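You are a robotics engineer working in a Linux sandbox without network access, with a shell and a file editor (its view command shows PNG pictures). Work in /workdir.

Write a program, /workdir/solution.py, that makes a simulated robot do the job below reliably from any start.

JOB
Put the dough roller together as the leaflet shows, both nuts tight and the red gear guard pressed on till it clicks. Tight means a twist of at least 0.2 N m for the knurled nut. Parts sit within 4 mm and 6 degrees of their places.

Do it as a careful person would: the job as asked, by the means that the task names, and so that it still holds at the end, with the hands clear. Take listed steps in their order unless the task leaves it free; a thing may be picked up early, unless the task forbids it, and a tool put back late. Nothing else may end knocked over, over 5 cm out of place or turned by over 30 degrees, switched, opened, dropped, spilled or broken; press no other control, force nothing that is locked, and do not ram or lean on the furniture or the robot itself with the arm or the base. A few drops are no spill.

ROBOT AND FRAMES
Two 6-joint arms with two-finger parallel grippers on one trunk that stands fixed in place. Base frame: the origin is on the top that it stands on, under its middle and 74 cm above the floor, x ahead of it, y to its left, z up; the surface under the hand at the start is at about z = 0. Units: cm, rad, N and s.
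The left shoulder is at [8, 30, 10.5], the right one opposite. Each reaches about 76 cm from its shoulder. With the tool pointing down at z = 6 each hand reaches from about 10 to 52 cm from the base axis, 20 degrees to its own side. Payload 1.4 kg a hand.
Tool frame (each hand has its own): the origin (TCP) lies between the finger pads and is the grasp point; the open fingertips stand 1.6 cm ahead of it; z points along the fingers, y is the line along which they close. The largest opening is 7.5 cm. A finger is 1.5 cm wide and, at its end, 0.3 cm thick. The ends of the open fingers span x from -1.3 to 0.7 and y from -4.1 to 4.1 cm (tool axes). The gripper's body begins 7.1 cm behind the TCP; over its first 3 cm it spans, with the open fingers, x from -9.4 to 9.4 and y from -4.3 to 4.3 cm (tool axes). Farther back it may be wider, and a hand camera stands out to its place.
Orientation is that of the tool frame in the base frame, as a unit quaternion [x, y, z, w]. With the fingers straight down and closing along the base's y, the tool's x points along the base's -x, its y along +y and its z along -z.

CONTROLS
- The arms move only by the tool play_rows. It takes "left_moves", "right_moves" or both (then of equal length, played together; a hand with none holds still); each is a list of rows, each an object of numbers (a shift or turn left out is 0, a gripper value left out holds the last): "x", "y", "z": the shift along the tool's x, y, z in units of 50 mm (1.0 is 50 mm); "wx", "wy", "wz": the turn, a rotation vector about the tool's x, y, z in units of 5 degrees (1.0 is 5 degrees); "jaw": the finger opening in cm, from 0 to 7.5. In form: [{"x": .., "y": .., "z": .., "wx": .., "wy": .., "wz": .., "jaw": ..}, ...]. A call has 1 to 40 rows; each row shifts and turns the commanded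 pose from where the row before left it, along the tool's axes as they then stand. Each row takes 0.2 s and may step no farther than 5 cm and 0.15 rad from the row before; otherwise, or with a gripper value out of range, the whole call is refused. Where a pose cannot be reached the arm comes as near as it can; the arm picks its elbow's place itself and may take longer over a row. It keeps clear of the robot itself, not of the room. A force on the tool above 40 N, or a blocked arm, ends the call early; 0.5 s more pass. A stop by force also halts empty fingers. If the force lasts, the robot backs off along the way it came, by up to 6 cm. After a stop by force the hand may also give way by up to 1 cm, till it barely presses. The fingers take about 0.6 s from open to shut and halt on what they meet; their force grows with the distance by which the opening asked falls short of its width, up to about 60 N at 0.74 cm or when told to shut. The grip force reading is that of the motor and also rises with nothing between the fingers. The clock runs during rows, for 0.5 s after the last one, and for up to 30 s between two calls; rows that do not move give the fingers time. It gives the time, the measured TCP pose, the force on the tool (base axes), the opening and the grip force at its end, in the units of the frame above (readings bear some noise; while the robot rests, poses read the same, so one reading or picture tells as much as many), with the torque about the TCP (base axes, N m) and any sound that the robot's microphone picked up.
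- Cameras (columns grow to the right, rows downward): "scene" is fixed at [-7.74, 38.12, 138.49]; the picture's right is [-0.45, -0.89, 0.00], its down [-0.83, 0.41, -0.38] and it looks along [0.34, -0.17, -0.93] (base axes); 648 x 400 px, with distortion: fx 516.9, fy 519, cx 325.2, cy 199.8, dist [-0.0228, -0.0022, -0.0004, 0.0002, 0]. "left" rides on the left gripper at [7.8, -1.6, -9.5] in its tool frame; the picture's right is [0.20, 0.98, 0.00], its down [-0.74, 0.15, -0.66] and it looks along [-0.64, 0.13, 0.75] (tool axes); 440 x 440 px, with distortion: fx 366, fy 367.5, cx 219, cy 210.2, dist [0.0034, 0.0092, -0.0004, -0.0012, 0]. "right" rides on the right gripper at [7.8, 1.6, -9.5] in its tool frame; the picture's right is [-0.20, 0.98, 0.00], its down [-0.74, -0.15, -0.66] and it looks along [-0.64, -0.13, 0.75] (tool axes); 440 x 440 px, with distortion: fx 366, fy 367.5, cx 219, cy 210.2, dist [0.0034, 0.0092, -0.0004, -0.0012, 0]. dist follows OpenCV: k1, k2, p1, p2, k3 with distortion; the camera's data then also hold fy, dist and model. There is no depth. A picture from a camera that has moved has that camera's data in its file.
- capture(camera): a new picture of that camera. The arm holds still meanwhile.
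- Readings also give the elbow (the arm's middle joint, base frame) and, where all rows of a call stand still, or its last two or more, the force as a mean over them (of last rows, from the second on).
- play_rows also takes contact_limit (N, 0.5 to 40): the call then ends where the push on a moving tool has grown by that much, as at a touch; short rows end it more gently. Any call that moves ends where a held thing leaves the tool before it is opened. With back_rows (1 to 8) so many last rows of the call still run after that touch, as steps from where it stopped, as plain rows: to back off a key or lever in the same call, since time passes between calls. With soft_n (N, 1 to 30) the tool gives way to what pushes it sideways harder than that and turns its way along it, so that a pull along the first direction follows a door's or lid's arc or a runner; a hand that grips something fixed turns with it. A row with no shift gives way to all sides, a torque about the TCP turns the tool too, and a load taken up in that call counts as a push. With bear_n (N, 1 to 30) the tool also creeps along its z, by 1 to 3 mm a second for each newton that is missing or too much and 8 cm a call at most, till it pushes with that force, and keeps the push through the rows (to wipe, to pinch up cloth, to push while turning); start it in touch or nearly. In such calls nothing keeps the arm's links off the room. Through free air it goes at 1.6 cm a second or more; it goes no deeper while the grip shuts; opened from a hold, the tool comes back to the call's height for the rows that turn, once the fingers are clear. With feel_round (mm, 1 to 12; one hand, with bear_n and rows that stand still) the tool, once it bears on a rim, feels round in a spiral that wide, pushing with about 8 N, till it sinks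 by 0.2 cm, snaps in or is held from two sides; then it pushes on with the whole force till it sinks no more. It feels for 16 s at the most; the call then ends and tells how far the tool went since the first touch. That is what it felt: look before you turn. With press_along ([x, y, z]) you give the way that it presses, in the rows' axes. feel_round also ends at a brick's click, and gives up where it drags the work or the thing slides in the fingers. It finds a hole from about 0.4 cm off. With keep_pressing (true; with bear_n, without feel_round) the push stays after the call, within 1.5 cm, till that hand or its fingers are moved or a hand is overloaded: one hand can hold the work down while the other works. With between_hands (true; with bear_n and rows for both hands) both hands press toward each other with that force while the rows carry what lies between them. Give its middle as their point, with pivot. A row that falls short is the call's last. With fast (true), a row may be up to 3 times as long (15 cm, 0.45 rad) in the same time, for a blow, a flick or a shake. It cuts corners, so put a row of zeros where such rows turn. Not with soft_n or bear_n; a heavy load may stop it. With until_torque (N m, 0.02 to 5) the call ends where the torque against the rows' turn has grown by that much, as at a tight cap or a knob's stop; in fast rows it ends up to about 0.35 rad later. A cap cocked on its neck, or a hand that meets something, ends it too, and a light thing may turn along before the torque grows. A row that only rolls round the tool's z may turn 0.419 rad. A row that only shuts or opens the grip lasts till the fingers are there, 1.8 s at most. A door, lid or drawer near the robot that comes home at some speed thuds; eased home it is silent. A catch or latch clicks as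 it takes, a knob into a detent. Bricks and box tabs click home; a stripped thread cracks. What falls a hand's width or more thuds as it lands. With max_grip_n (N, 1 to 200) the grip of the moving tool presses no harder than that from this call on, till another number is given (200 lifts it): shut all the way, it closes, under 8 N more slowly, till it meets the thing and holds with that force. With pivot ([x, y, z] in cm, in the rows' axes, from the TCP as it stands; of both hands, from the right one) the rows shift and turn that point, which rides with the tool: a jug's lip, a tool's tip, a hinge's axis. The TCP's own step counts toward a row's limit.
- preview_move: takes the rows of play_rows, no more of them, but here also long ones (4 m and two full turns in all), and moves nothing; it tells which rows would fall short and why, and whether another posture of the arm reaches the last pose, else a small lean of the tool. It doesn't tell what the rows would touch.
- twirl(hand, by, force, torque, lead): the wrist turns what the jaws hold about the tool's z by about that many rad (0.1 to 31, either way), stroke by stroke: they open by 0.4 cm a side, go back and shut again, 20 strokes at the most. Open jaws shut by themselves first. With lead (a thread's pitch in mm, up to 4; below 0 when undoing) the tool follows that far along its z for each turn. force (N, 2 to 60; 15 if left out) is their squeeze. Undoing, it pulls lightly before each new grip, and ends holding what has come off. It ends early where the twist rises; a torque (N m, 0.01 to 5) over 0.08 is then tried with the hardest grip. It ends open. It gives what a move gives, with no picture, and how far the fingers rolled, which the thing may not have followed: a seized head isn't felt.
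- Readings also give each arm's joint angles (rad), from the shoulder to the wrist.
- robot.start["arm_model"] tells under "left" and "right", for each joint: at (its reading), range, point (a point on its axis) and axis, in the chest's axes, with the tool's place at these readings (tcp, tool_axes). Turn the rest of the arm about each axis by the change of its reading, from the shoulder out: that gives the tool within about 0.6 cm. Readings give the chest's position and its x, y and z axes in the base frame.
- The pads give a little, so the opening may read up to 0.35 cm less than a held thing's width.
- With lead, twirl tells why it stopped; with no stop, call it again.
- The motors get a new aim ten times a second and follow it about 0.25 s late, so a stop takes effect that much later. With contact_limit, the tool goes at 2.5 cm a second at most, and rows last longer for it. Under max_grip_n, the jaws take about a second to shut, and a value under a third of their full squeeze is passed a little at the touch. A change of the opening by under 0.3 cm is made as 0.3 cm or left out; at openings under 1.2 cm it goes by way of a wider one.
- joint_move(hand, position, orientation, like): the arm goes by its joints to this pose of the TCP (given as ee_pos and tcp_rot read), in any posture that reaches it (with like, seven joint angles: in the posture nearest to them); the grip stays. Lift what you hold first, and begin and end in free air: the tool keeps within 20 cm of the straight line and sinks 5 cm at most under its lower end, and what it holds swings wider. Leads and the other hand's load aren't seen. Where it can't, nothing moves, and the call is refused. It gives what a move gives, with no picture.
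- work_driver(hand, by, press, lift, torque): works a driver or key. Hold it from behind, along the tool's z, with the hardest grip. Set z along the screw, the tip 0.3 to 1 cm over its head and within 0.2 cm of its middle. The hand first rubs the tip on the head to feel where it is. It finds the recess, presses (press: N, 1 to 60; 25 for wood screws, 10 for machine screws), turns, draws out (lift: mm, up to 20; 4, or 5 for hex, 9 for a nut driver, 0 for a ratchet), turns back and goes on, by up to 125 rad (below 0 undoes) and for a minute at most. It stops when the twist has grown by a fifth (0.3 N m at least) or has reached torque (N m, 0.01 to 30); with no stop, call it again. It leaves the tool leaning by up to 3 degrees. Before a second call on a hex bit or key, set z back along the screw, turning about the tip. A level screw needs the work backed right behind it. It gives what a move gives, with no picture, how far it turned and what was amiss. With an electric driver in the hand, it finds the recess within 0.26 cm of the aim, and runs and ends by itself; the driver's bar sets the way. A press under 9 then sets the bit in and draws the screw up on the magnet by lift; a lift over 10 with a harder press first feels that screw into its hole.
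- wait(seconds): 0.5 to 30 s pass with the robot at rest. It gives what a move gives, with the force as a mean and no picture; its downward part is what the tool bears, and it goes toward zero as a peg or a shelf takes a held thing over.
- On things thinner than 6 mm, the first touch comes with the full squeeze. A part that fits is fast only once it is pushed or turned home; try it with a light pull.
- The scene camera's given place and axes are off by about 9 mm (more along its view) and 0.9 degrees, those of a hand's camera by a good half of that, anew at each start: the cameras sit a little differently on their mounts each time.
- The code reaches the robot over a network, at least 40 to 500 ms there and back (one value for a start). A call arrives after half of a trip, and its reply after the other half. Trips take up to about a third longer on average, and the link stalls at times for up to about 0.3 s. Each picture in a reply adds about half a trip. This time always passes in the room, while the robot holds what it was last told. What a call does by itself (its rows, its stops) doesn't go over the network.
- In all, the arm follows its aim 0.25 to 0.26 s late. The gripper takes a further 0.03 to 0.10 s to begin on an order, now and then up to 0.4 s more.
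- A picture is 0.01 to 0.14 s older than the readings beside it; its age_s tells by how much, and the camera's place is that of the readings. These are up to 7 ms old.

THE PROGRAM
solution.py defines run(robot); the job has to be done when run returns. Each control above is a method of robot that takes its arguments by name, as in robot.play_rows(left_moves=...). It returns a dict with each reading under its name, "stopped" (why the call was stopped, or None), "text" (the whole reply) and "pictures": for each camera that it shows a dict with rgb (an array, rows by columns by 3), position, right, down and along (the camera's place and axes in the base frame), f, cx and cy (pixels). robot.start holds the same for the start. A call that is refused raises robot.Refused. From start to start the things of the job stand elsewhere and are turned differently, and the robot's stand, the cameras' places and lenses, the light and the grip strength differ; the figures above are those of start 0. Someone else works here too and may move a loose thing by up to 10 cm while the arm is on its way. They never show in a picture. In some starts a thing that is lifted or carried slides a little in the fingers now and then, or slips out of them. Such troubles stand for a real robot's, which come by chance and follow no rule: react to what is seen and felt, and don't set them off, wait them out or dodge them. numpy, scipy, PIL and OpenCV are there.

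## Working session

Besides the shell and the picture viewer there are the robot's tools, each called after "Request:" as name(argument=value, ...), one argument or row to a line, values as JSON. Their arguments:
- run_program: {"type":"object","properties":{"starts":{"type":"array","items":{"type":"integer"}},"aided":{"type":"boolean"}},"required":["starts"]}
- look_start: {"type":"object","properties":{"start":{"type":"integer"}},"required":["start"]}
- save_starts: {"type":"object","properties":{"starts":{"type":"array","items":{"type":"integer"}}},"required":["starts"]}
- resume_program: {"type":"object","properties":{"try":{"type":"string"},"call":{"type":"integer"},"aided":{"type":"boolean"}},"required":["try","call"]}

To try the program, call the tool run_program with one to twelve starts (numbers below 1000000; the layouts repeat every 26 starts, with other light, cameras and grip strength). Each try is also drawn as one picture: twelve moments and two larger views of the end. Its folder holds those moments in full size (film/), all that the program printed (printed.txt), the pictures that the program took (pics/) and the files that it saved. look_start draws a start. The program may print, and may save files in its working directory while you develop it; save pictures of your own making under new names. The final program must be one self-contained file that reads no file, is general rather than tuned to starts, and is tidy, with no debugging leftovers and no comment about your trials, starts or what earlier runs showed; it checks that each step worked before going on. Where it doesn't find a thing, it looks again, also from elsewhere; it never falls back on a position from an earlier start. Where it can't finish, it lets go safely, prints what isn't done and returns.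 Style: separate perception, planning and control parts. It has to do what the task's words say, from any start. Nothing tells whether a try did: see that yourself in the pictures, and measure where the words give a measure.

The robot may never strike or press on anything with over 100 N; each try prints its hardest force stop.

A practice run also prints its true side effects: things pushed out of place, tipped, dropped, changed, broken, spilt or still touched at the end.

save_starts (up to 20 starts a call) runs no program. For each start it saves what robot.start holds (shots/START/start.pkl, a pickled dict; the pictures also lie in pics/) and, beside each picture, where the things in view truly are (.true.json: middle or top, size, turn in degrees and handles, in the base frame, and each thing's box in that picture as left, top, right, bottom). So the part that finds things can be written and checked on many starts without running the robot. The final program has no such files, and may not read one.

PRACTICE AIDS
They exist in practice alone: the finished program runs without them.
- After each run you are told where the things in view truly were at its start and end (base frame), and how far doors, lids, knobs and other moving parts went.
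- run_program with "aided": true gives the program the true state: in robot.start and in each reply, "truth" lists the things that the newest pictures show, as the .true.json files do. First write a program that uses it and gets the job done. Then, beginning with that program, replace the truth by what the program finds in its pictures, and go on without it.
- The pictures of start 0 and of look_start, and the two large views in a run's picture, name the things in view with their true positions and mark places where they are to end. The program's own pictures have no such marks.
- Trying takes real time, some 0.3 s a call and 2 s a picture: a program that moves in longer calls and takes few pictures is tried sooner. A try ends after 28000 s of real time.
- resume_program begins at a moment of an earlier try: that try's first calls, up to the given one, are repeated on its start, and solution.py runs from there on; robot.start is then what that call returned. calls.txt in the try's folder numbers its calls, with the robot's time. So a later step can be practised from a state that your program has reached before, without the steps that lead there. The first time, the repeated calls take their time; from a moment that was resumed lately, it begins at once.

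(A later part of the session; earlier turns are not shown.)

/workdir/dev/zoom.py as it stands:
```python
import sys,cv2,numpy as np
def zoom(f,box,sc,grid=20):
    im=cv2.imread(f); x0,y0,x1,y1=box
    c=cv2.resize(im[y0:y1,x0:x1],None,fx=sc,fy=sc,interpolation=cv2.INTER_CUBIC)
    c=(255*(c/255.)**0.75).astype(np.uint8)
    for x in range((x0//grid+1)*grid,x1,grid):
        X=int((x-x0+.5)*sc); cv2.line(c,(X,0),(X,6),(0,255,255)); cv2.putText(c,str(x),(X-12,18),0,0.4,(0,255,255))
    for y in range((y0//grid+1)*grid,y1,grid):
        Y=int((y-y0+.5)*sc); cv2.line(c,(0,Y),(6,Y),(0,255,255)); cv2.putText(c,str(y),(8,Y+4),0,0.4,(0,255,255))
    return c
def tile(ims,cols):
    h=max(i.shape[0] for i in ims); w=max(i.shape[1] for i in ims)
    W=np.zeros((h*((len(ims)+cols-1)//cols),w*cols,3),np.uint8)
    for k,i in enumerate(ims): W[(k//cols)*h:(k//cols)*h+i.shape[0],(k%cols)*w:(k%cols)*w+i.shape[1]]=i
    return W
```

View /tmp/a.png

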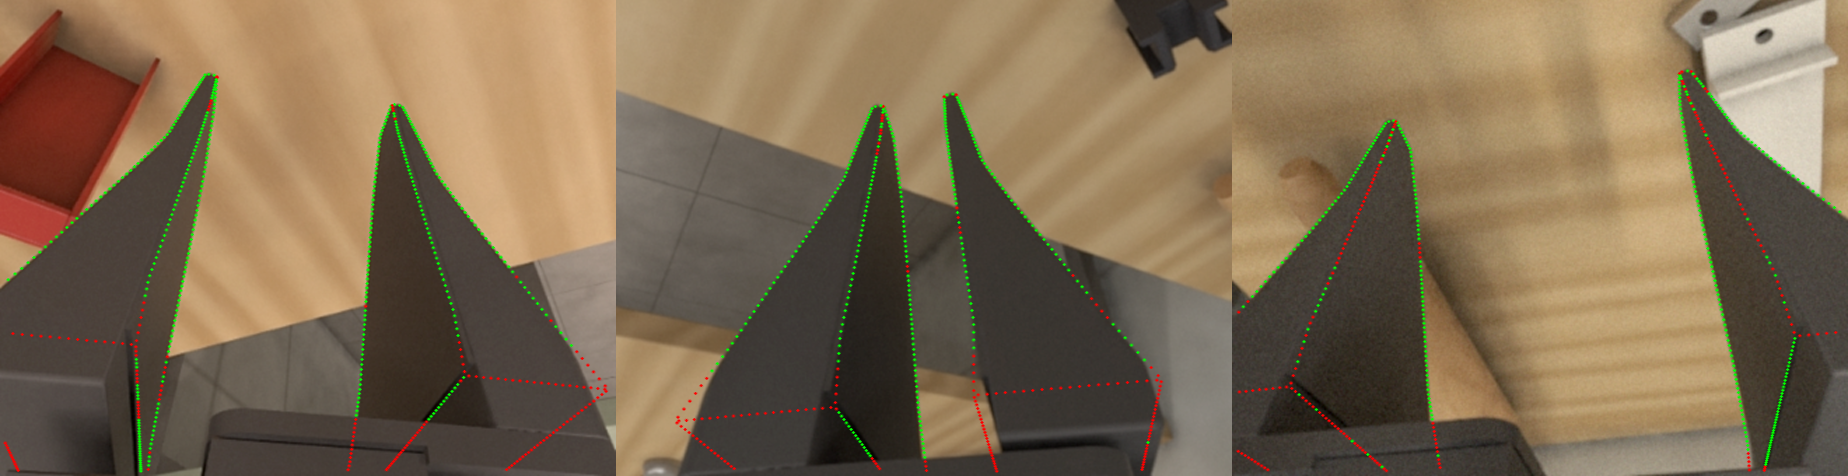

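```bash
cd /workdir && ls -la . dev src exp runs && cat src/a_geometry.py
```

```text
.:
total 48
drwxr-xr-x  9 agent agent 4096 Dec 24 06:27 .
drwxr-xr-x 22 root  root  4096 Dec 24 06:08 ..
drwxr-xr-x  2 agent agent 4096 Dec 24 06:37 dev
drwxr-xr-x  2 agent agent 4096 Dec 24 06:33 exp
drwxr-xr-x  2 agent agent 4096 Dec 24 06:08 pics
drwxr-xr-x  9 agent agent 4096 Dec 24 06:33 runs
drwxr-xr-x 42 agent agent 4096 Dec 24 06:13 shots
-rw-r--r--  1 agent agent 7810 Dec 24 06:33 solution.py
drwxr-xr-x  2 agent agent 4096 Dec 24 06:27 src
drwxr-xr-x  3 agent agent 4096 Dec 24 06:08 start0

dev:
total 56
drwxr-xr-x 2 agent agent 4096 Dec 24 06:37 .
drwxr-xr-x 9 agent agent 4096 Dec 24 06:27 ..
-rw-r--r-- 1 agent agent 1787 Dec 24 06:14 base0.py
-rw-r--r-- 1 agent agent 6567 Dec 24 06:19 base1.py
-rw-r--r-- 1 agent agent 6793 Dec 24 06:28 fit0.py
-rw-r--r-- 1 agent agent 1606 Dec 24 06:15 kin0.py
-rw-r--r-- 1 agent agent 3903 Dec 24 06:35 m_finger.py
-rw-r--r-- 1 agent agent 1953 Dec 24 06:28 m_frame.py
-rw-r--r-- 1 agent agent 4167 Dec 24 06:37 m_parts.py
-rw-r--r-- 1 agent agent  525 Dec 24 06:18 mont.py
-rw-r--r-- 1 agent agent  823 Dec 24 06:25 zoom.py

exp:
total 28
drwxr-xr-x 2 agent agent 4096 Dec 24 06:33 .
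drwxr-xr-x 9 agent agent 4096 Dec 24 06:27 ..
-rw-r--r-- 1 agent agent 1052 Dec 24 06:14 e1.py
-rw-r--r-- 1 agent agent  492 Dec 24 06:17 e2.py
-rw-r--r-- 1 agent agent 1799 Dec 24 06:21 e3.py
-rw-r--r-- 1 agent agent 1830 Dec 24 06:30 e4.py
-rw-r--r-- 1 agent agent 1243 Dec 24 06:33 e5.py

runs:
total 36
drwxr-xr-x 9 agent agent 4096 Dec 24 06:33 .
drwxr-xr-x 9 agent agent 4096 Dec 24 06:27 ..
drwxr-xr-x 4 agent agent 4096 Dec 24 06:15 003_start0
drwxr-xr-x 4 agent agent 4096 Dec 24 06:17 004_start0
drwxr-xr-x 4 agent agent 4096 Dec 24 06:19 005_start0
drwxr-xr-x 4 agent agent 4096 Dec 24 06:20 006_start0
drwxr-xr-x 4 agent agent 4096 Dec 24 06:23 007_start0
drwxr-xr-x 4 agent agent 4096 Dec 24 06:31 008_start21
drwxr-xr-x 4 agent agent 4096 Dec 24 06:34 009_start3

src:
total 20
drwxr-xr-x 2 agent agent 4096 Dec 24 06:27 .
drwxr-xr-x 9 agent agent 4096 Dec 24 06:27 ..
-rw-r--r-- 1 agent agent 8423 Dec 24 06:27 a_geometry.py
"""Assembles the dough roller as its leaflet shows.

Lengths are in cm, angles in rad, forces in N. A pose is a 4 x 4 matrix.
"""
import itertools
from dataclasses import dataclass, field

import cv2
import numpy as np
from scipy.optimize import least_squares, linear_sum_assignment
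from scipy.spatial.transform import Rotation

# ======================================================================================
# Geometry
# ======================================================================================

UP = np.array([0.0, 0.0, 1.0])
DEG = np.pi / 180


def rot_x(a):
    c, s = np.cos(a), np.sin(a)
    return np.array([[1, 0, 0], [0, c, -s], [0, s, c]])


def rot_y(a):
    c, s = np.cos(a), np.sin(a)
    return np.array([[c, 0, s], [0, 1, 0], [-s, 0, c]])


def rot_z(a):
    c, s = np.cos(a), np.sin(a)
    return np.array([[c, -s, 0], [s, c, 0], [0, 0, 1]])


def rot_of(vector):
    return cv2.Rodrigues(np.asarray(vector, float))[0]


def rotvec(R):
    return Rotation.from_matrix(R).as_rotvec()


def pose(position=(0, 0, 0), R=None):
    T = np.eye(4)
    T[:3, 3] = position
    if R is not None:
        T[:3, :3] = R
    return T


def flat_pose(x, y, yaw, z=0.0):
    return pose((x, y, z), rot_z(yaw))


def inv(T):
    return pose(-T[:3, :3].T @ T[:3, 3], T[:3, :3].T)


def apply(T, points):
    return np.asarray(points, float) @ T[:3, :3].T + T[:3, 3]


def shifted(T, shift):
    return pose(T[:3, 3] + shift, T[:3, :3])


def nudged(T, step):
    """T moved by a shift and a rotation vector, both in its own axes."""
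    return T @ pose(step[:3], rot_of(step[3:]))


def step_to(A, B):
    """The step that nudges A into B."""
    D = inv(A) @ B
    return np.r_[D[:3, 3], rotvec(D[:3, :3])]


def blend(A, B, t):
    return nudged(A, t * step_to(A, B))


def distance(A, B):
    step = step_to(A, B)
    return np.linalg.norm(step[:3]), np.linalg.norm(step[3:])


def yaw_of(T):
    return np.arctan2(T[1, 0], T[0, 0])


def tilt_of(T):
    return np.arccos(np.clip(T[2, 2], -1, 1))


def wrapped(angle, period=2 * np.pi):
    return (angle + period / 2) % period - period / 2


def unit(v):
    return v / np.maximum(np.linalg.norm(v, axis=-1, keepdims=True), 1e-12)


def orthonormal(M):
    U, _, V = np.linalg.svd(M)
    return U @ V


class Solid:
    """A convex body between two rings of corners; a smooth one has no edges along its side."""

    def __init__(self, low, high, paint, smooth=False):
        self.low, self.high = np.array(low, float), np.array(high, float)
        self.paint, self.smooth = paint, smooth
        self.corners = np.vstack([self.low, self.high])
        self.middle = self.corners.mean(0)
        self.radius = np.linalg.norm(self.corners - self.middle, axis=1).max()
        ahead_low, ahead_high = np.roll(self.low, -1, 0), np.roll(self.high, -1, 0)
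        sides = np.cross(ahead_high - self.low, self.high - ahead_low)
        ends = [np.cross(ring, np.roll(ring, -1, 0)).sum(0) for ring in (self.low, self.high)]
        anchors = np.vstack([(self.low + ahead_high) / 2, self.low[:1], self.high[:1]])
        normals = unit(np.vstack([sides] + ends))
        self.normals = normals * np.sign(((anchors - self.middle) * normals).sum(1))[:, None]
        self.offsets = (self.corners @ self.normals.T).max(0)

    def depth(self, points):
        """How far the points lie outside (below 0: inside)."""
        return (points @ self.normals.T - self.offsets).max(-1)

    def entry(self, eye, rays):
        """The multiple of each ray at which it enters, or infinity."""
        gap = self.offsets - self.normals @ eye
        rate = rays @ self.normals.T
        rate = np.where(np.abs(rate) < 1e-12, 1e-12, rate)
        t = gap / rate
        enter = np.where(rate < 0, t, -np.inf).max(1)
        leave = np.where(rate > 0, t, np.inf).min(1)
        return np.where((enter < leave) & (leave > 0), enter, np.inf)

    def moved(self, T):
        return Solid(apply(T, self.low), apply(T, self.high), self.paint, self.smooth)


def ring(outline, axis, at):
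    return np.insert(np.array(outline, float), axis, at, axis=1)


def prism(outline, axis, start, end, paint):
    return Solid(ring(outline, axis, start), ring(outline, axis, end), paint)


def box(xs, ys, zs, paint):
    return prism([(xs[0], ys[0]), (xs[1], ys[0]), (xs[1], ys[1]), (xs[0], ys[1])], 2, *zs, paint)


def circle(centre, radius, sides=24):
    a = np.arange(sides) * 2 * np.pi / sides
    return np.array(centre) + radius * np.c_[np.cos(a), np.sin(a)]


def rod(centre, radius, axis, start, end, paint, end_radius=None, sides=24):
    return Solid(ring(circle(centre, radius, sides), axis, start),
                 ring(circle(centre, end_radius or radius, sides), axis, end), paint, smooth=True)


class Shape:
    """A rigid body made of convex solids, with points spread along the edges that a picture shows."""

    def __init__(self, solids, marks=(), spacing=0.15, like=None):
        self.solids = solids
        self.corners = np.vstack([s.corners for s in solids])
        self.low, self.high = self.corners.min(0), self.corners.max(0)
        self.middle = (self.low + self.high) / 2
        self.radius = np.linalg.norm(self.corners - self.middle, axis=1).max()
        starts, ends, sides, drawn = [], [], [], []
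        for s in solids:
            count = len(s.low)
            starts += [s.low, s.high, s.low]
            ends += [np.roll(s.low, -1, 0), np.roll(s.high, -1, 0), s.high]
            beside = np.stack([np.roll(s.normals[:count], 1, 0), s.normals[:count]], 1)
            sides += [np.zeros((2 * count, 2, 3)), beside * s.smooth]
            drawn += [False] * (3 * count)
        for outline in marks:
            starts.append(outline)
            ends.append(np.roll(outline, -1, 0))
            sides.append(np.zeros((len(outline), 2, 3)))
            drawn += [True] * len(outline)
        starts, ends, sides = np.vstack(starts), np.vstack(ends), np.vstack(sides)
        spans = ends - starts
        if like is None:
            counts = np.maximum(1, np.round(np.linalg.norm(spans, axis=1) / spacing)).astype(int)
            edge = np.repeat(np.arange(len(counts)), counts)
            share = np.concatenate([(np.arange(n) + 0.5) / n for n in counts])
            true = np.array(drawn)[edge] | self._on_edge(
                starts[edge] + share[:, None] * spans[edge], unit(spans[edge]), sides[edge].any((1, 2)))
            self.edge, self.share = edge[true], share[true]
        else:
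            self.edge, self.share = like.edge, like.share
        self.points = starts[self.edge] + self.share[:, None] * spans[self.edge]
        self.tangents = unit(spans[self.edge])
        self.sides = sides[self.edge]
        self.smooth = self.sides.any((1, 2))

    def _on_edge(self, points, tangents, smooth):
        """False where an edge of one solid is buried in the body or lies in a flat face of it."""
        u = unit(np.cross(tangents, [0.31, 0.57, 0.76]))
        v = np.cross(tangents, u)
        inside = np.zeros(len(points), int)
        for a in np.arange(16) * np.pi / 8:
            inside += self.depth(points + 0.01 * (np.cos(a) * u + np.sin(a) * v)) < 0
        return (inside < 15) & (smooth | (inside != 8))

    def depth(self, points):
        return np.min([s.depth(points) for s in self.solids], 0)

    def cast(self, eye, rays):
        """For each ray from the eye, the multiple at which it meets the body, and which solid it meets."""
        nearest, which = np.full(len(rays), np.inf), np.full(len(rays), -1)
        ways = unit(rays)
        for k, s in enumerate(self.solids):
            to = s.middle - eye
            near = np.flatnonzero(to @ to - (ways @ to) ** 2 < s.radius ** 2)
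            if len(near):
                t = s.entry(eye, rays[near])
                closer = t < nearest[near]
                nearest[near[closer]], which[near[closer]] = t[closer], k
        return nearest, which

    def hides(self, eye, points, slack=0.0):
        rays = points - eye
        return self.cast(eye, rays)[0] < 1 - slack / np.linalg.norm(rays, axis=1)

    def seen_from(self, eye):
        """The indices of the edge points that the body itself leaves in view."""
        facing = np.einsum('nij,nj->ni', self.sides, self.points - eye)
        index = np.flatnonzero(~self.smooth | (facing[:, 0] * facing[:, 1] < 0))
        return index[~self.hides(eye, self.points[index], 0.05)]
```

```bash
cd /workdir && cat dev/base1.py dev/fit0.py dev/m_parts.py
```

```text
import numpy as np, pickle, time, os, sys
from scipy.spatial.transform import Rotation as Rot
np.set_printoptions(precision=2,suppress=True,linewidth=200)
LOG=[]
def T_of(p,R):
    T=np.eye(4); T[:3,:3]=R; T[:3,3]=p; return T
def meas(r,h): return T_of(r[h+'_ee_pos'],Rot.from_quat(r[h+'_tcp_rot']).as_matrix())
def Rx(a): c,s=np.cos(a),np.sin(a); return np.array([[1,0,0],[0,c,-s],[0,s,c]])
def Ry(a): c,s=np.cos(a),np.sin(a); return np.array([[c,0,s],[0,1,0],[-s,0,c]])
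def Rz(a): c,s=np.cos(a),np.sin(a); return np.array([[c,-s,0],[s,c,0],[0,0,1]])
DOWN=np.diag([-1.,1,-1])
def down(yaw=0,pitch=0,roll=0):
    return Rz(np.radians(yaw))@DOWN@Ry(-np.radians(pitch))@Rx(np.radians(roll))
LIM=np.array([[-2.58309, 3.01942], [-1.53589, 2.05949], [0.03491, 3.05433], [-1.53589, 1.53589], [0.03491, 3.10669], [-2.05949, 2.05949]])
SG={'left':-1,'right':1}
def fk(h,q,all=False):
    s=SG[h]; R=Rz(s*q[0]); p=np.array([6,-30*s,10.495])+R@[2,0,0]; P=[p]
    R=R@Ry(q[1]); p=p+R@[0,0,26.4]; P.append(p)
    R=R@Ry(q[2]-np.pi/2); p=p+R@[24.5,0,6]; P.append(p)
    R=R@Ry(q[3]-np.pi/2); p=p+R@[0,0,-7.4]; P.append(p)
    R=R@Rx(-s*(q[4]-np.pi/2))@Rz(-s*q[5]); p=p+R@[-4.4,0,-16.63]
    T=T_of(p,R@DOWN)
    return (T,P) if all else T
def ik(h,T):
    s=SG[h]; R=T[:3,:3]@DOWN; w=T[:3,3]-R@[-4.4,0,-16.63]-[6,-30*s,10.495]
    ph=np.arctan2(w[1],w[0]); R1=Rz(-ph)@R
    b=-np.arcsin(np.clip(R1[1,2],-1,1)); a=np.arctan2(R1[0,2],R1[2,2]); c=np.arctan2(R1[1,0],R1[1,1])
    x=np.hypot(w[0],w[1])-2+7.4*np.sin(a); z=w[2]+7.4*np.cos(a)
    L1=26.4; L2=np.hypot(24.5,6); d2=x*x+z*z
    ce=(d2-L1*L1-L2*L2)/(2*L1*L2)
    if abs(ce)>1: return None
    e=np.arccos(ce); q2=np.arctan2(x,z)-np.arctan2(L2*np.sin(e),L1+L2*ce); q3=e+np.arctan2(6,24.5)
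    return np.array([s*ph,q2,q3,a+np.pi-q2-q3,np.pi/2-s*b,-s*c])
def margin(q): return -9 if q is None else np.minimum(q-LIM[:,0],LIM[:,1]-q).min()
def joints(r,h): return np.array(r[h+'_joint angles'])[[0,1,3,4,5,6]]
def row(A,B):
    s=A[:3,:3].T@(B[:3,3]-A[:3,3])/5; w=np.degrees(Rot.from_matrix(A[:3,:3].T@B[:3,:3]).as_rotvec())/5
    return dict(zip(('x','y','z','wx','wy','wz'),map(float,np.r_[s,w])))
def lerp(A,B,t):
    rv=Rot.from_matrix(A[:3,:3].T@B[:3,:3]).as_rotvec()
    return T_of(A[:3,3]+t*(B[:3,3]-A[:3,3]),A[:3,:3]@Rot.from_rotvec(rv*t).as_matrix())
def gap(A,B): return np.linalg.norm(A[:3,3]-B[:3,3]),Rot.from_matrix(A[:3,:3].T@B[:3,:3]).magnitude()
def camT(p):
    U,_,V=np.linalg.svd(np.c_[p['right'],p['down'],p['along']]); return T_of(p['position'],U@V)
def look(h,mount,target,dist,az,el,roll=0,off=(0,0)):
    az,el=np.radians([az,el]); z=np.array([np.cos(az)*np.cos(el),np.sin(az)*np.cos(el),-np.sin(el)])
    x=np.array([-np.sin(az),np.cos(az),0]); R=np.c_[x,np.cross(z,x),z]
    p=np.array(target)-dist*z
    R=R@Rx(np.radians(-off[1]))@Ry(np.radians(off[0]))@Rz(np.radians(roll))
    return T_of(p,R)@np.linalg.inv(mount)
class B:
    def __init__(s,robot):
        s.r=robot; s.last=robot.start; s.cmd={h:meas(robot.start,h) for h in('left','right')}
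        s.mount={h:np.linalg.inv(meas(robot.start,h))@camT(robot.start['pictures'][h]) for h in s.cmd} if robot.start['pictures'] else None
        LOG.append(('start',{},robot.start))
    def call(s,name,**k):
        r=getattr(s.r,name)(**k)
        LOG.append((name,k,r))
        if 'left_ee_pos' in r: s.last=r
        return r
    def path(s,h,Ts,jaw=None,quiet=False,**k):
        A=s.cmd[h]; rows=[]
        for T in Ts: rows.append(row(A,T)); A=T
        if jaw is not None: rows[0]['jaw']=jaw
        for i in range(0,len(rows),40): r=s.call('play_rows',**{h+'_moves':rows[i:i+40]},**k)
        s.cmd[h]=A; M=meas(r,h)
        if not quiet: print('go',h,A[:3,3],'err',M[:3,3]-A[:3,3],np.degrees(Rot.from_matrix(M[:3,:3]@A[:3,:3].T).as_rotvec()),'dq',np.degrees(joints(r,h)-ik(h,A)),r['stopped'],r[h+'_contact_force'],'t',r['time'],[v for a,v in r.items() if not a.startswith(('left_','right_','chest','truth','pict','text','time','stopped')) and 'allow' not in a])
        return r
    def line(s,h,T,step=4,**k):
        d,a=gap(s.cmd[h],T); n=max(1,int(np.ceil(max(d/step,a/0.13))))
        return s.path(h,[lerp(s.cmd[h],T,(i+1)/n) for i in range(n)],**k)
    def goj(s,h,T,**k):
        q0=ik(h,s.cmd[h]); q1=ik(h,T)
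        if margin(q1)<0.03: print('unreachable',T[:3,3],q1); return None
        n=1
        while True:
            Ts=[fk(h,q0+(q1-q0)*i/n) for i in range(n+1)]
            g=np.array([gap(a,b) for a,b in zip(Ts,Ts[1:])]).max(0)
            if g[0]<4 and g[1]<0.13: break
            n+=1
        return s.path(h,Ts[1:],**k)
    def cap(s,c): return s.call('capture',camera=c)
def dump():
    pickle.dump(LOG,open('log.pkl','wb'))
GP=np.array([[0,4,1.6],[0,-4,1.6],[0,0,1.6],[-9,4.5,-7],[-9,-4.5,-7],[9.4,4.3,-7],[9.4,-4.3,-7],[-3,5,-3],[-3,-5,-3],[-4.4,0,-17]])
def obst_h(P,things,pad=2.5):
    H=np.zeros(len(P))
    for t in things:
        d=(P[:,:2]-t['centre'][:2])@Rz(np.radians(t['yaw']))[:2,:2]
        m=(np.abs(d)<np.array(t['size'][:2])/2+pad).all(1); H[m]=np.maximum(H[m],t['foot_top_z'][1])
    return H
def clear(T,things,dz=2.5):
    P=GP@T[:3,:3].T+T[:3,3]
    return (P[:,2]>obst_h(P,things)+dz).all() and P[:,0].max()<68 and (np.hypot(P[:,0],P[:,1])>12).all()
def views(b,h,tgt,things,azs,els,ds,off=(0,14),qref=None):
    out=[]
    for az in azs:
        for el in els:
            best=None
            for d in ds:
                for roll in sorted(range(-180,180,10),key=abs):
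                    az_,el_=np.radians([az,el]); z=np.array([np.cos(az_)*np.cos(el_),np.sin(az_)*np.cos(el_),-np.sin(el_)])
                    x=np.array([-np.sin(az_),np.cos(az_),0]); R=np.c_[x,np.cross(z,x),z]@Rz(np.radians(roll))@Rx(np.radians(-off[1]))
                    T=T_of(np.array(tgt)-d*z,R)@np.linalg.inv(b.mount[h])
                    q=ik(h,T)
                    if margin(q)>0.06 and T[2,2]<-0.3 and clear(T,things): best=(az,el,d,roll,T); break
                if best: break
            if best: out.append(best)
    return out
def safe_go(b,h,T,things,**k):
    def free(q0,q1): return all(clear(fk(h,q0+(q1-q0)*t),things,1.8) for t in np.linspace(0,1,25))
    q0=ik(h,b.cmd[h]); q1=ik(h,T)
    if free(q0,q1): return b.goj(h,T,quiet=True,**k)
    rng=np.random.default_rng(0)
    for i in range(2000):
        q=np.clip((q0+q1)/2+rng.normal(size=6)*(0.1+i/2000),LIM[:,0]+.06,LIM[:,1]-.06)
        if fk(h,q)[2,2]<0 and np.abs(ik(h,fk(h,q))-q).max()<1e-3 and free(q0,q) and free(q,q1):
            b.goj(h,fk(h,q),quiet=True); return b.goj(h,T,quiet=True,**k)
    print('no path'); return None
import sys,pickle,glob,json
sys.path.insert(0,'/workdir/dev'); sys.path.insert(0,'/workdir/src')
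from a_geometry import *
from zoom import tile
np.set_printoptions(precision=3,suppress=True,linewidth=200)
class Pic:
    def __init__(s,p):
        s.rgb=p['rgb']; s.f=np.array([p['f'],p.get('fy',p['f'])]); s.c=np.array([p['cx'],p['cy']]); s.dist=np.array(p.get('dist',[0]*5),float)
        s.T=pose(p['position'],orthonormal(np.c_[p['right'],p['down'],p['along']]))
        im=cv2.GaussianBlur(s.rgb.astype(np.float32),(0,0),0.8); s.im=im
        s.gx=cv2.Scharr(im,-1,1,0)/32; s.gy=cv2.Scharr(im,-1,0,1)/32
        s.mask=np.zeros(im.shape[:2],bool)
    def px(s,P):
        x,y=P[:,0]/P[:,2],P[:,1]/P[:,2]; r=x*x+y*y; k1,k2,p1,p2,k3=s.dist; g=1+r*(k1+r*(k2+r*k3))
        return np.c_[x*g+2*p1*x*y+p2*(r+2*x*x),y*g+p1*(r+2*y*y)+2*p2*x*y]*s.f+s.c
    def ray(s,uv):
        n=cv2.undistortPoints(np.array(uv,float).reshape(-1,1,2),np.array([[s.f[0],0,s.c[0]],[0,s.f[1],s.c[1]],[0,0,1]]),s.dist).reshape(-1,2)
        return np.c_[n,np.ones(len(n))]
def samp(im,uv): return cv2.remap(im,uv[...,0].astype(np.float32),uv[...,1].astype(np.float32),cv2.INTER_LINEAR,borderMode=cv2.BORDER_REPLICATE)
def visible(pic,sh,T):
    i=sh.seen_from(inv(T)[:3,3]); P=apply(T,sh.points[i]); ok=P[:,2]>2; i=i[ok];P=P[ok]; uv=pic.px(P); H,W=pic.mask.shape
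    ok=(uv[:,0]>3)&(uv[:,0]<W-4)&(uv[:,1]>3)&(uv[:,1]<H-4); i=i[ok]; uv=uv[ok]
    return i[~pic.mask[uv[:,1].astype(int),uv[:,0].astype(int)]]
def measure(pic,sh,T,i,sig):
    P=apply(T,sh.points[i]); uv=pic.px(P); t=unit(pic.px(P+0.01*sh.tangents[i]@T[:3,:3].T)-uv); n=np.c_[-t[:,1],t[:,0]]
    R=max(2.5,2.5*sig); s=np.arange(-R,R+.01,0.5 if sig<3 else 1.0); q=uv[:,None]+s[None,:,None]*n[:,None]
    gx,gy=samp(pic.gx,q),samp(pic.gy,q); lum=samp(pic.im,q).mean(-1)
    gn=np.linalg.norm(gx*n[:,None,:1]+gy*n[:,None,1:],axis=-1); gt=np.linalg.norm(gx*t[:,None,:1]+gy*t[:,None,1:],axis=-1)
    a,b,c=gn[:,:-2],gn[:,1:-1],gn[:,2:]; peak=(b>a)&(b>=c)
    pos=s[1:-1]+(s[1]-s[0])*np.where(peak,(a-c)/np.minimum(2*(a-2*b+c),-1e-6),0)
    e=np.maximum(0,b-2*gt[:,1:-1])/(1.5+0.03*lum[:,1:-1]); w=peak*e*e/(1+e*e)*np.exp(-0.5*(pos/sig)**2)
    w*=samp(pic.mask.astype(np.float32),q)[:,1:-1]<0.01
    tot=w.sum(1); d=(w*pos).sum(1)/(tot+1e-9)
    return uv,n,d,tot/(tot+0.15)
def jac(pic,sh,T,i,n):
    P=apply(T,sh.points[i]); a=n*pic.f/P[:,2:]; g=np.c_[a,-(a*P[:,:2]).sum(1)/P[:,2]]@T[:3,:3]
    return np.c_[g,np.cross(sh.points[i],g)]
def fit(pic,sh,T,sigs=(8,6,4,3,2,1.5,1,1),prior=(2,2,2,.1,.1,.1),T0=None):
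    T0=T if T0 is None else T0; L=np.diag(1/np.array(prior)**2)
    for sig in sigs:
        i=visible(pic,sh,T)
        for _ in range(3):
            if len(i)<10: return T,0
            uv,n,d,w=measure(pic,sh,T,i,sig); J=jac(pic,sh,T,i,n); W=w/sig**2/10
            T=nudged(T,np.linalg.solve(J.T@(J*W[:,None])+L,J.T@(W*d)+L@step_to(T,T0)))
    return T,w.mean()
def coarse(pic,sh,T,R=45):
    i=visible(pic,sh,T); P=apply(T,sh.points[i]); uv=pic.px(P); t=unit(pic.px(P+0.01*sh.tangents[i]@T[:3,:3].T)-uv)
    k=np.round(np.arctan2(t[:,0],-t[:,1])/np.pi*8).astype(int)%8; S=0; H,W=pic.mask.shape
    for b in range(8):
        a=b*np.pi/8; gn=np.linalg.norm(pic.gx*np.cos(a)+pic.gy*np.sin(a),axis=-1); gt=np.linalg.norm(-pic.gx*np.sin(a)+pic.gy*np.cos(a),axis=-1)
        e=np.maximum(0,gn-1.5*gt)/(1.5+0.03*pic.im.mean(-1)); r=cv2.GaussianBlur((e*e/(1+e*e)*~pic.mask).astype(np.float32),(0,0),2.5)
        tm=np.zeros((H,W),np.float32); u=np.round(uv[k==b]).astype(int); np.add.at(tm,(u[:,1],u[:,0]),1)
        S=S+cv2.matchTemplate(cv2.copyMakeBorder(r,R,R,R,R,cv2.BORDER_CONSTANT),tm,cv2.TM_CCORR)
    y,x=np.unravel_index(S.argmax(),S.shape); c=uv.mean(0); a,b=unit(pic.ray([c,c+[x-R,y-R]]))
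    return pose(R=rot_of(np.cross(a,b)))@T
def finger_mask(pic):
    g=cv2.GaussianBlur(pic.rgb,(0,0),1.5).astype(float); m=((g.max(-1)<95)&(g.max(-1)-g.min(-1)<0.33*g.max(-1)+3)).astype(np.uint8)
    m=cv2.morphologyEx(m,cv2.MORPH_OPEN,np.ones((5,5))); n,l=cv2.connectedComponents(m); m=np.isin(l,[k for k in np.unique(l[-3]) if k]).astype(np.uint8)
    return cv2.dilate(m,np.ones((11,11)))>0
def draw(pic,items,sc=2,boxx=None,every=1):
    im=cv2.resize((255*(pic.rgb[...,::-1]/255.)**0.8).astype(np.uint8),None,fx=sc,fy=sc,interpolation=cv2.INTER_CUBIC)
    for sh,T in items:
        i=visible(pic,sh,T)[::every]
        if not len(i): continue
        uv,n,d,w=measure(pic,sh,T,i,1.0)
        for (u,v),ww in zip((uv+.5)*sc-.5,w): cv2.circle(im,(int(u*16),int(v*16)),14,(0,255,0) if ww>.4 else (0,0,255),-1,cv2.LINE_AA,4)
    if boxx is not None: x0,y0,x1,y1=[int(max(0,b)*sc) for b in boxx]; im=im[y0:y1,x0:x1]
    return im
def load(run):
    L=pickle.load(open(glob.glob(f'/workdir/runs/{run:03d}_*/log.pkl')[0],'rb')); out=[]; last=L[0][2]; prev=last
    for k,(n,a,r) in enumerate(L):
        if 'left_ee_pos' in r: prev=last; last=r
        if n=='capture':
            h=a['camera']; p=Pic(r['pictures'][h]); p.hand=h; p.read=last; p.prev=prev; p.truth=r.get('truth'); p.k=k; p.run=run
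            if h!='scene': p.mask=finger_mask(p)
            out.append(p)
    for h in ('left','right'):
        ps=[p for p in out if p.hand==h and p.read[h+'_opening']>7.3]
        if len(ps)>4:
            m=(np.percentile([p.im.max(-1) for p in ps],75,axis=0)<112).astype(np.uint8); m=cv2.morphologyEx(m,cv2.MORPH_OPEN,np.ones((3,3)))
            n,l=cv2.connectedComponents(m); m=cv2.dilate((l==l[-3,220]).astype(np.uint8),np.ones((9,9)))>0
            for p in ps: p.mask=m
    return out
def bundle(make,par,free,views,sigs,psig=0.5,prior=(2,2,2,.1,.1,.1)):
    """views: list of [pic,T]; refines the parameters and the poses together"""
    p0=dict(par)
    for sig in sigs:
        sh=make(par); dP=[(make({**par,k:par[k]+1e-4},sh).points-sh.points)/1e-4 for k in free]; dP=np.stack(dP,-1)
        vis=[visible(p,sh,T) for p,T in views]
        for _ in range(2):
            m=len(free); A=np.eye(m)/psig**2; b=np.array([p0[k]-par[k] for k in free])/psig**2; back=[]
            for (p,T),i in zip(views,vis):
                uv,n,d,w=measure(p,sh,T,i,sig); J=jac(p,sh,T,i,n); Jp=np.einsum('nk,nkm->nm',J[:,:3],dP[i]); W=w/sig**2/3
                H=J.T@(J*W[:,None])+np.diag(1/np.array(prior)**2); C=J.T@(Jp*W[:,None]); g=J.T@(W*d); Hi=np.linalg.inv(H)
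                A+=Jp.T@(Jp*W[:,None])-C.T@Hi@C; b+=Jp.T@(W*d)-C.T@Hi@g; back.append((Hi,C,g,w.mean()))
            x=np.linalg.solve(A,b)
            for k,v in zip(free,x): par[k]+=v
            for v,(Hi,C,g,_) in zip(views,back): v[1]=nudged(v[1],Hi@(g-C@x))
            sh=make(par,sh)
    sd=np.sqrt(np.diag(np.linalg.inv(A)))
    print(' '.join(f'{k}={par[k]:.3f}({s:.3f})' for k,s in zip(free,sd))); print('support',np.array([b[3] for b in back]).round(2))
    return par
from fit0 import *
def bearing(p,like=None):
    g=type('P',(),p); S=[]
    for xs,w in (((-g.x,-g.xi),g.y),((-g.xi,g.xi),g.yi),((g.xi,g.x),g.y)):
        S.append(box(xs,(-w,w),(0,g.zf),'b'))
        for s in (-1,1): S.append(prism([(s*g.s,g.zf),(s*w,g.zf),(s*w,g.h),(s*g.cy,g.h),(s*g.s,g.cz)],0,*xs,'b'))
    return Shape(S,spacing=.1,like=like)
def cap(p,like=None):
    g=type('P',(),p)
    return Shape([box((-g.x,g.x),(-g.y,g.y),(0,g.h),'s')],[ring(circle((0,g.y1),g.r1,16),2,g.h),ring(circle((0,g.y2),g.r2,16),2,g.h)],.1,like)
def plate(p,like=None):
    g=type('P',(),p)
    return Shape([box((-g.x,g.x),(-g.y,g.y),(0,g.t),'w')]+[box((s*g.r0,s*g.r1),(-g.ry,g.ry),(g.t,g.h),'w') for s in(-1,1)],[ring(circle((s*g.hx,g.hy),g.r,16),2,g.t) for s in(-1,1)],.15,like)
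def nut(p,like=None):
    g=type('P',(),p)
    return Shape([rod((0,0),g.rb,2,0,g.z0,'b'),rod((0,0),g.r,2,g.z0,g.z1,'b'),rod((0,0),g.r,2,g.z1,g.h,'b',g.rt)],[ring(circle((0,0),r),2,g.h) for r in(g.ri,g.rh)],.1,like)
def guard(p,like=None):
    g=type('P',(),p)
    return Shape([box((g.x-g.t,g.x),(-g.y,g.y),(0,g.h),'r'),box((-g.x,g.x),(-g.y,g.y),(g.h-g.tt,g.h),'r')]+[box((-g.x,g.x),(s*g.y,s*(g.y-g.ts)),(0,g.h),'r') for s in(-1,1)],spacing=.15,like=like)
def rolls(p,like=None):
    g=type('P',(),p); S=[box((-g.bx,g.bx),(-g.by,g.by),(0,g.bz),'w')]
    for s,x0 in ((-1,g.e0),(1,g.w1)):
        c=(s*g.dy,g.z)
        S+=[rod(c,g.r,0,-g.l,g.l,'s'),rod(c,g.ra,0,x0,g.g0,'s',sides=16),rod(c,g.rg,0,g.g0,g.g1,'s')]
        for u in (-1,1): S+=[box((u*g.px-g.pt,u*g.px+g.pt),(c[0]+v*g.pi,c[0]+v*g.po),(g.bz,g.pz),'w') for v in(-1,1)]+[box((u*g.px-g.pt,u*g.px+g.pt),(c[0]-g.pi,c[0]+g.pi),(g.bz,g.z-.5),'w')]
    S+=[rod((g.dy,g.z),g.rw,0,g.w0,g.w1,'k')]
    return Shape(S,spacing=.2,like=like)
def do(name,make,par,fixed,pics,Tw,R=45,sigs=(4,3,2,2,1.5,1,1,.8),show=(0,1,2),minsup=.5):
    sh=make(par); V=[]
    for p in pics:
        W=Tw(p) if callable(Tw) else Tw
        if W is None or len(visible(p,sh,inv(p.T)@W))<60: continue
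        T=coarse(p,sh,inv(p.T)@W,R); T,s=fit(p,sh,T,(5,4,3,2),prior=(1,1,1,.05,.05,.05))
        if s>minsup: V.append([p,T])
    print('==',name,len(V)); bundle(make,par,[k for k in par if k not in fixed],V,sigs,prior=(1,1,1,.05,.05,.05)); sh=make(par); out=[]
    for k in show:
        p,T=V[k%len(V)]; uv=p.px(apply(T,sh.corners)); c=(uv.min(0)+uv.max(0))/2; r=min(220,np.ptp(uv,axis=0).max()/2+8); c=np.clip(c,r,440-r)
        out.append(draw(p,[(sh,T)],390/(2*r),(c[0]-r,c[1]-r,c[0]+r,c[1]+r)))
    return out
def truth(name,near):
    def f(p):
        t=[t for t in p.truth if t['name']==name]
        if not t: return None
        t=min(t,key=lambda t:np.linalg.norm(np.array(t['centre'][:2])-near))
        return flat_pose(*t['centre'][:2],t['yaw']*DEG) if np.linalg.norm(np.array(t['centre'][:2])-near)<11 else None
    return f
if __name__=='__main__':
    P7=[p for p in load(7) if p.hand!='scene'];P8=[p for p in load(8) if p.hand!='scene'];P9=[p for p in load(9) if p.hand!='scene']; I=[]
    I+=do('short',bearing,dict(x=1.2,xi=.85,y=1.8,yi=1.25,zf=1.0,s=.65,cy=.95,cz=2.0,h=2.4),['y'],P8[12:20],truth('short bearing',(49,0)),show=(1,))
    I+=do('tall',bearing,dict(x=1.2,xi=.85,y=1.8,yi=1.25,zf=2.8,s=.65,cy=.95,cz=3.8,h=4.2),['y'],P9[8:],truth('tall bearing',(15,0)),show=(0,1,3),minsup=.3)
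    I+=do('cap',cap,dict(x=.9,y=3.8,h=1.2,y1=2.5,y2=-2.5,r1=.36,r2=.36),['y'],P7[35:41],truth('bearing cap',(31,-13)),show=(1,))
    I+=do('plate',plate,dict(x=8,y=2.5,t=.5,r0=5.6,r1=5.9,ry=2.49,h=1.8,hx=7.1,hy=0,r=.36),['x'],P7[30:35],truth('feed plate',(56,12)),show=(3,))
    I+=do('nut',nut,dict(rb=.8,z0=.6,r=1.35,z1=1.45,h=1.7,rt=1.1,ri=.75,rh=.28),['r','h'],P7[21:30]+P7[:9],truth('knurled nut',(24,39)),show=(1,2))
    I+=do('guard',guard,dict(x=1.25,y=2.8,h=11.9,t=.2,tt=.2,ts=.2),['h'],P8[-7:],truth('gear guard',(35,47)),show=(0,3,4),minsup=.3)
    I+=do('rolls',rolls,dict(bx=7.5,by=6,bz=.4,dy=4.5,z=4.6,r=1.8,l=5.5,ra=.55,e0=-8.5,g0=9.6,g1=10.6,rg=2,px=6.6,pt=.5,pi=.65,po=1.1,pz=4.8,rw=4,w0=-13,w1=-12),['z'],P7[9:21],flat_pose(49,41.1,-78*DEG),show=(0,3,5,7),sigs=(8,6,5,4,3,2,2,1.5,1,1),minsup=.3)
    cv2.imwrite('/tmp/a.png',tile(I,5))
```

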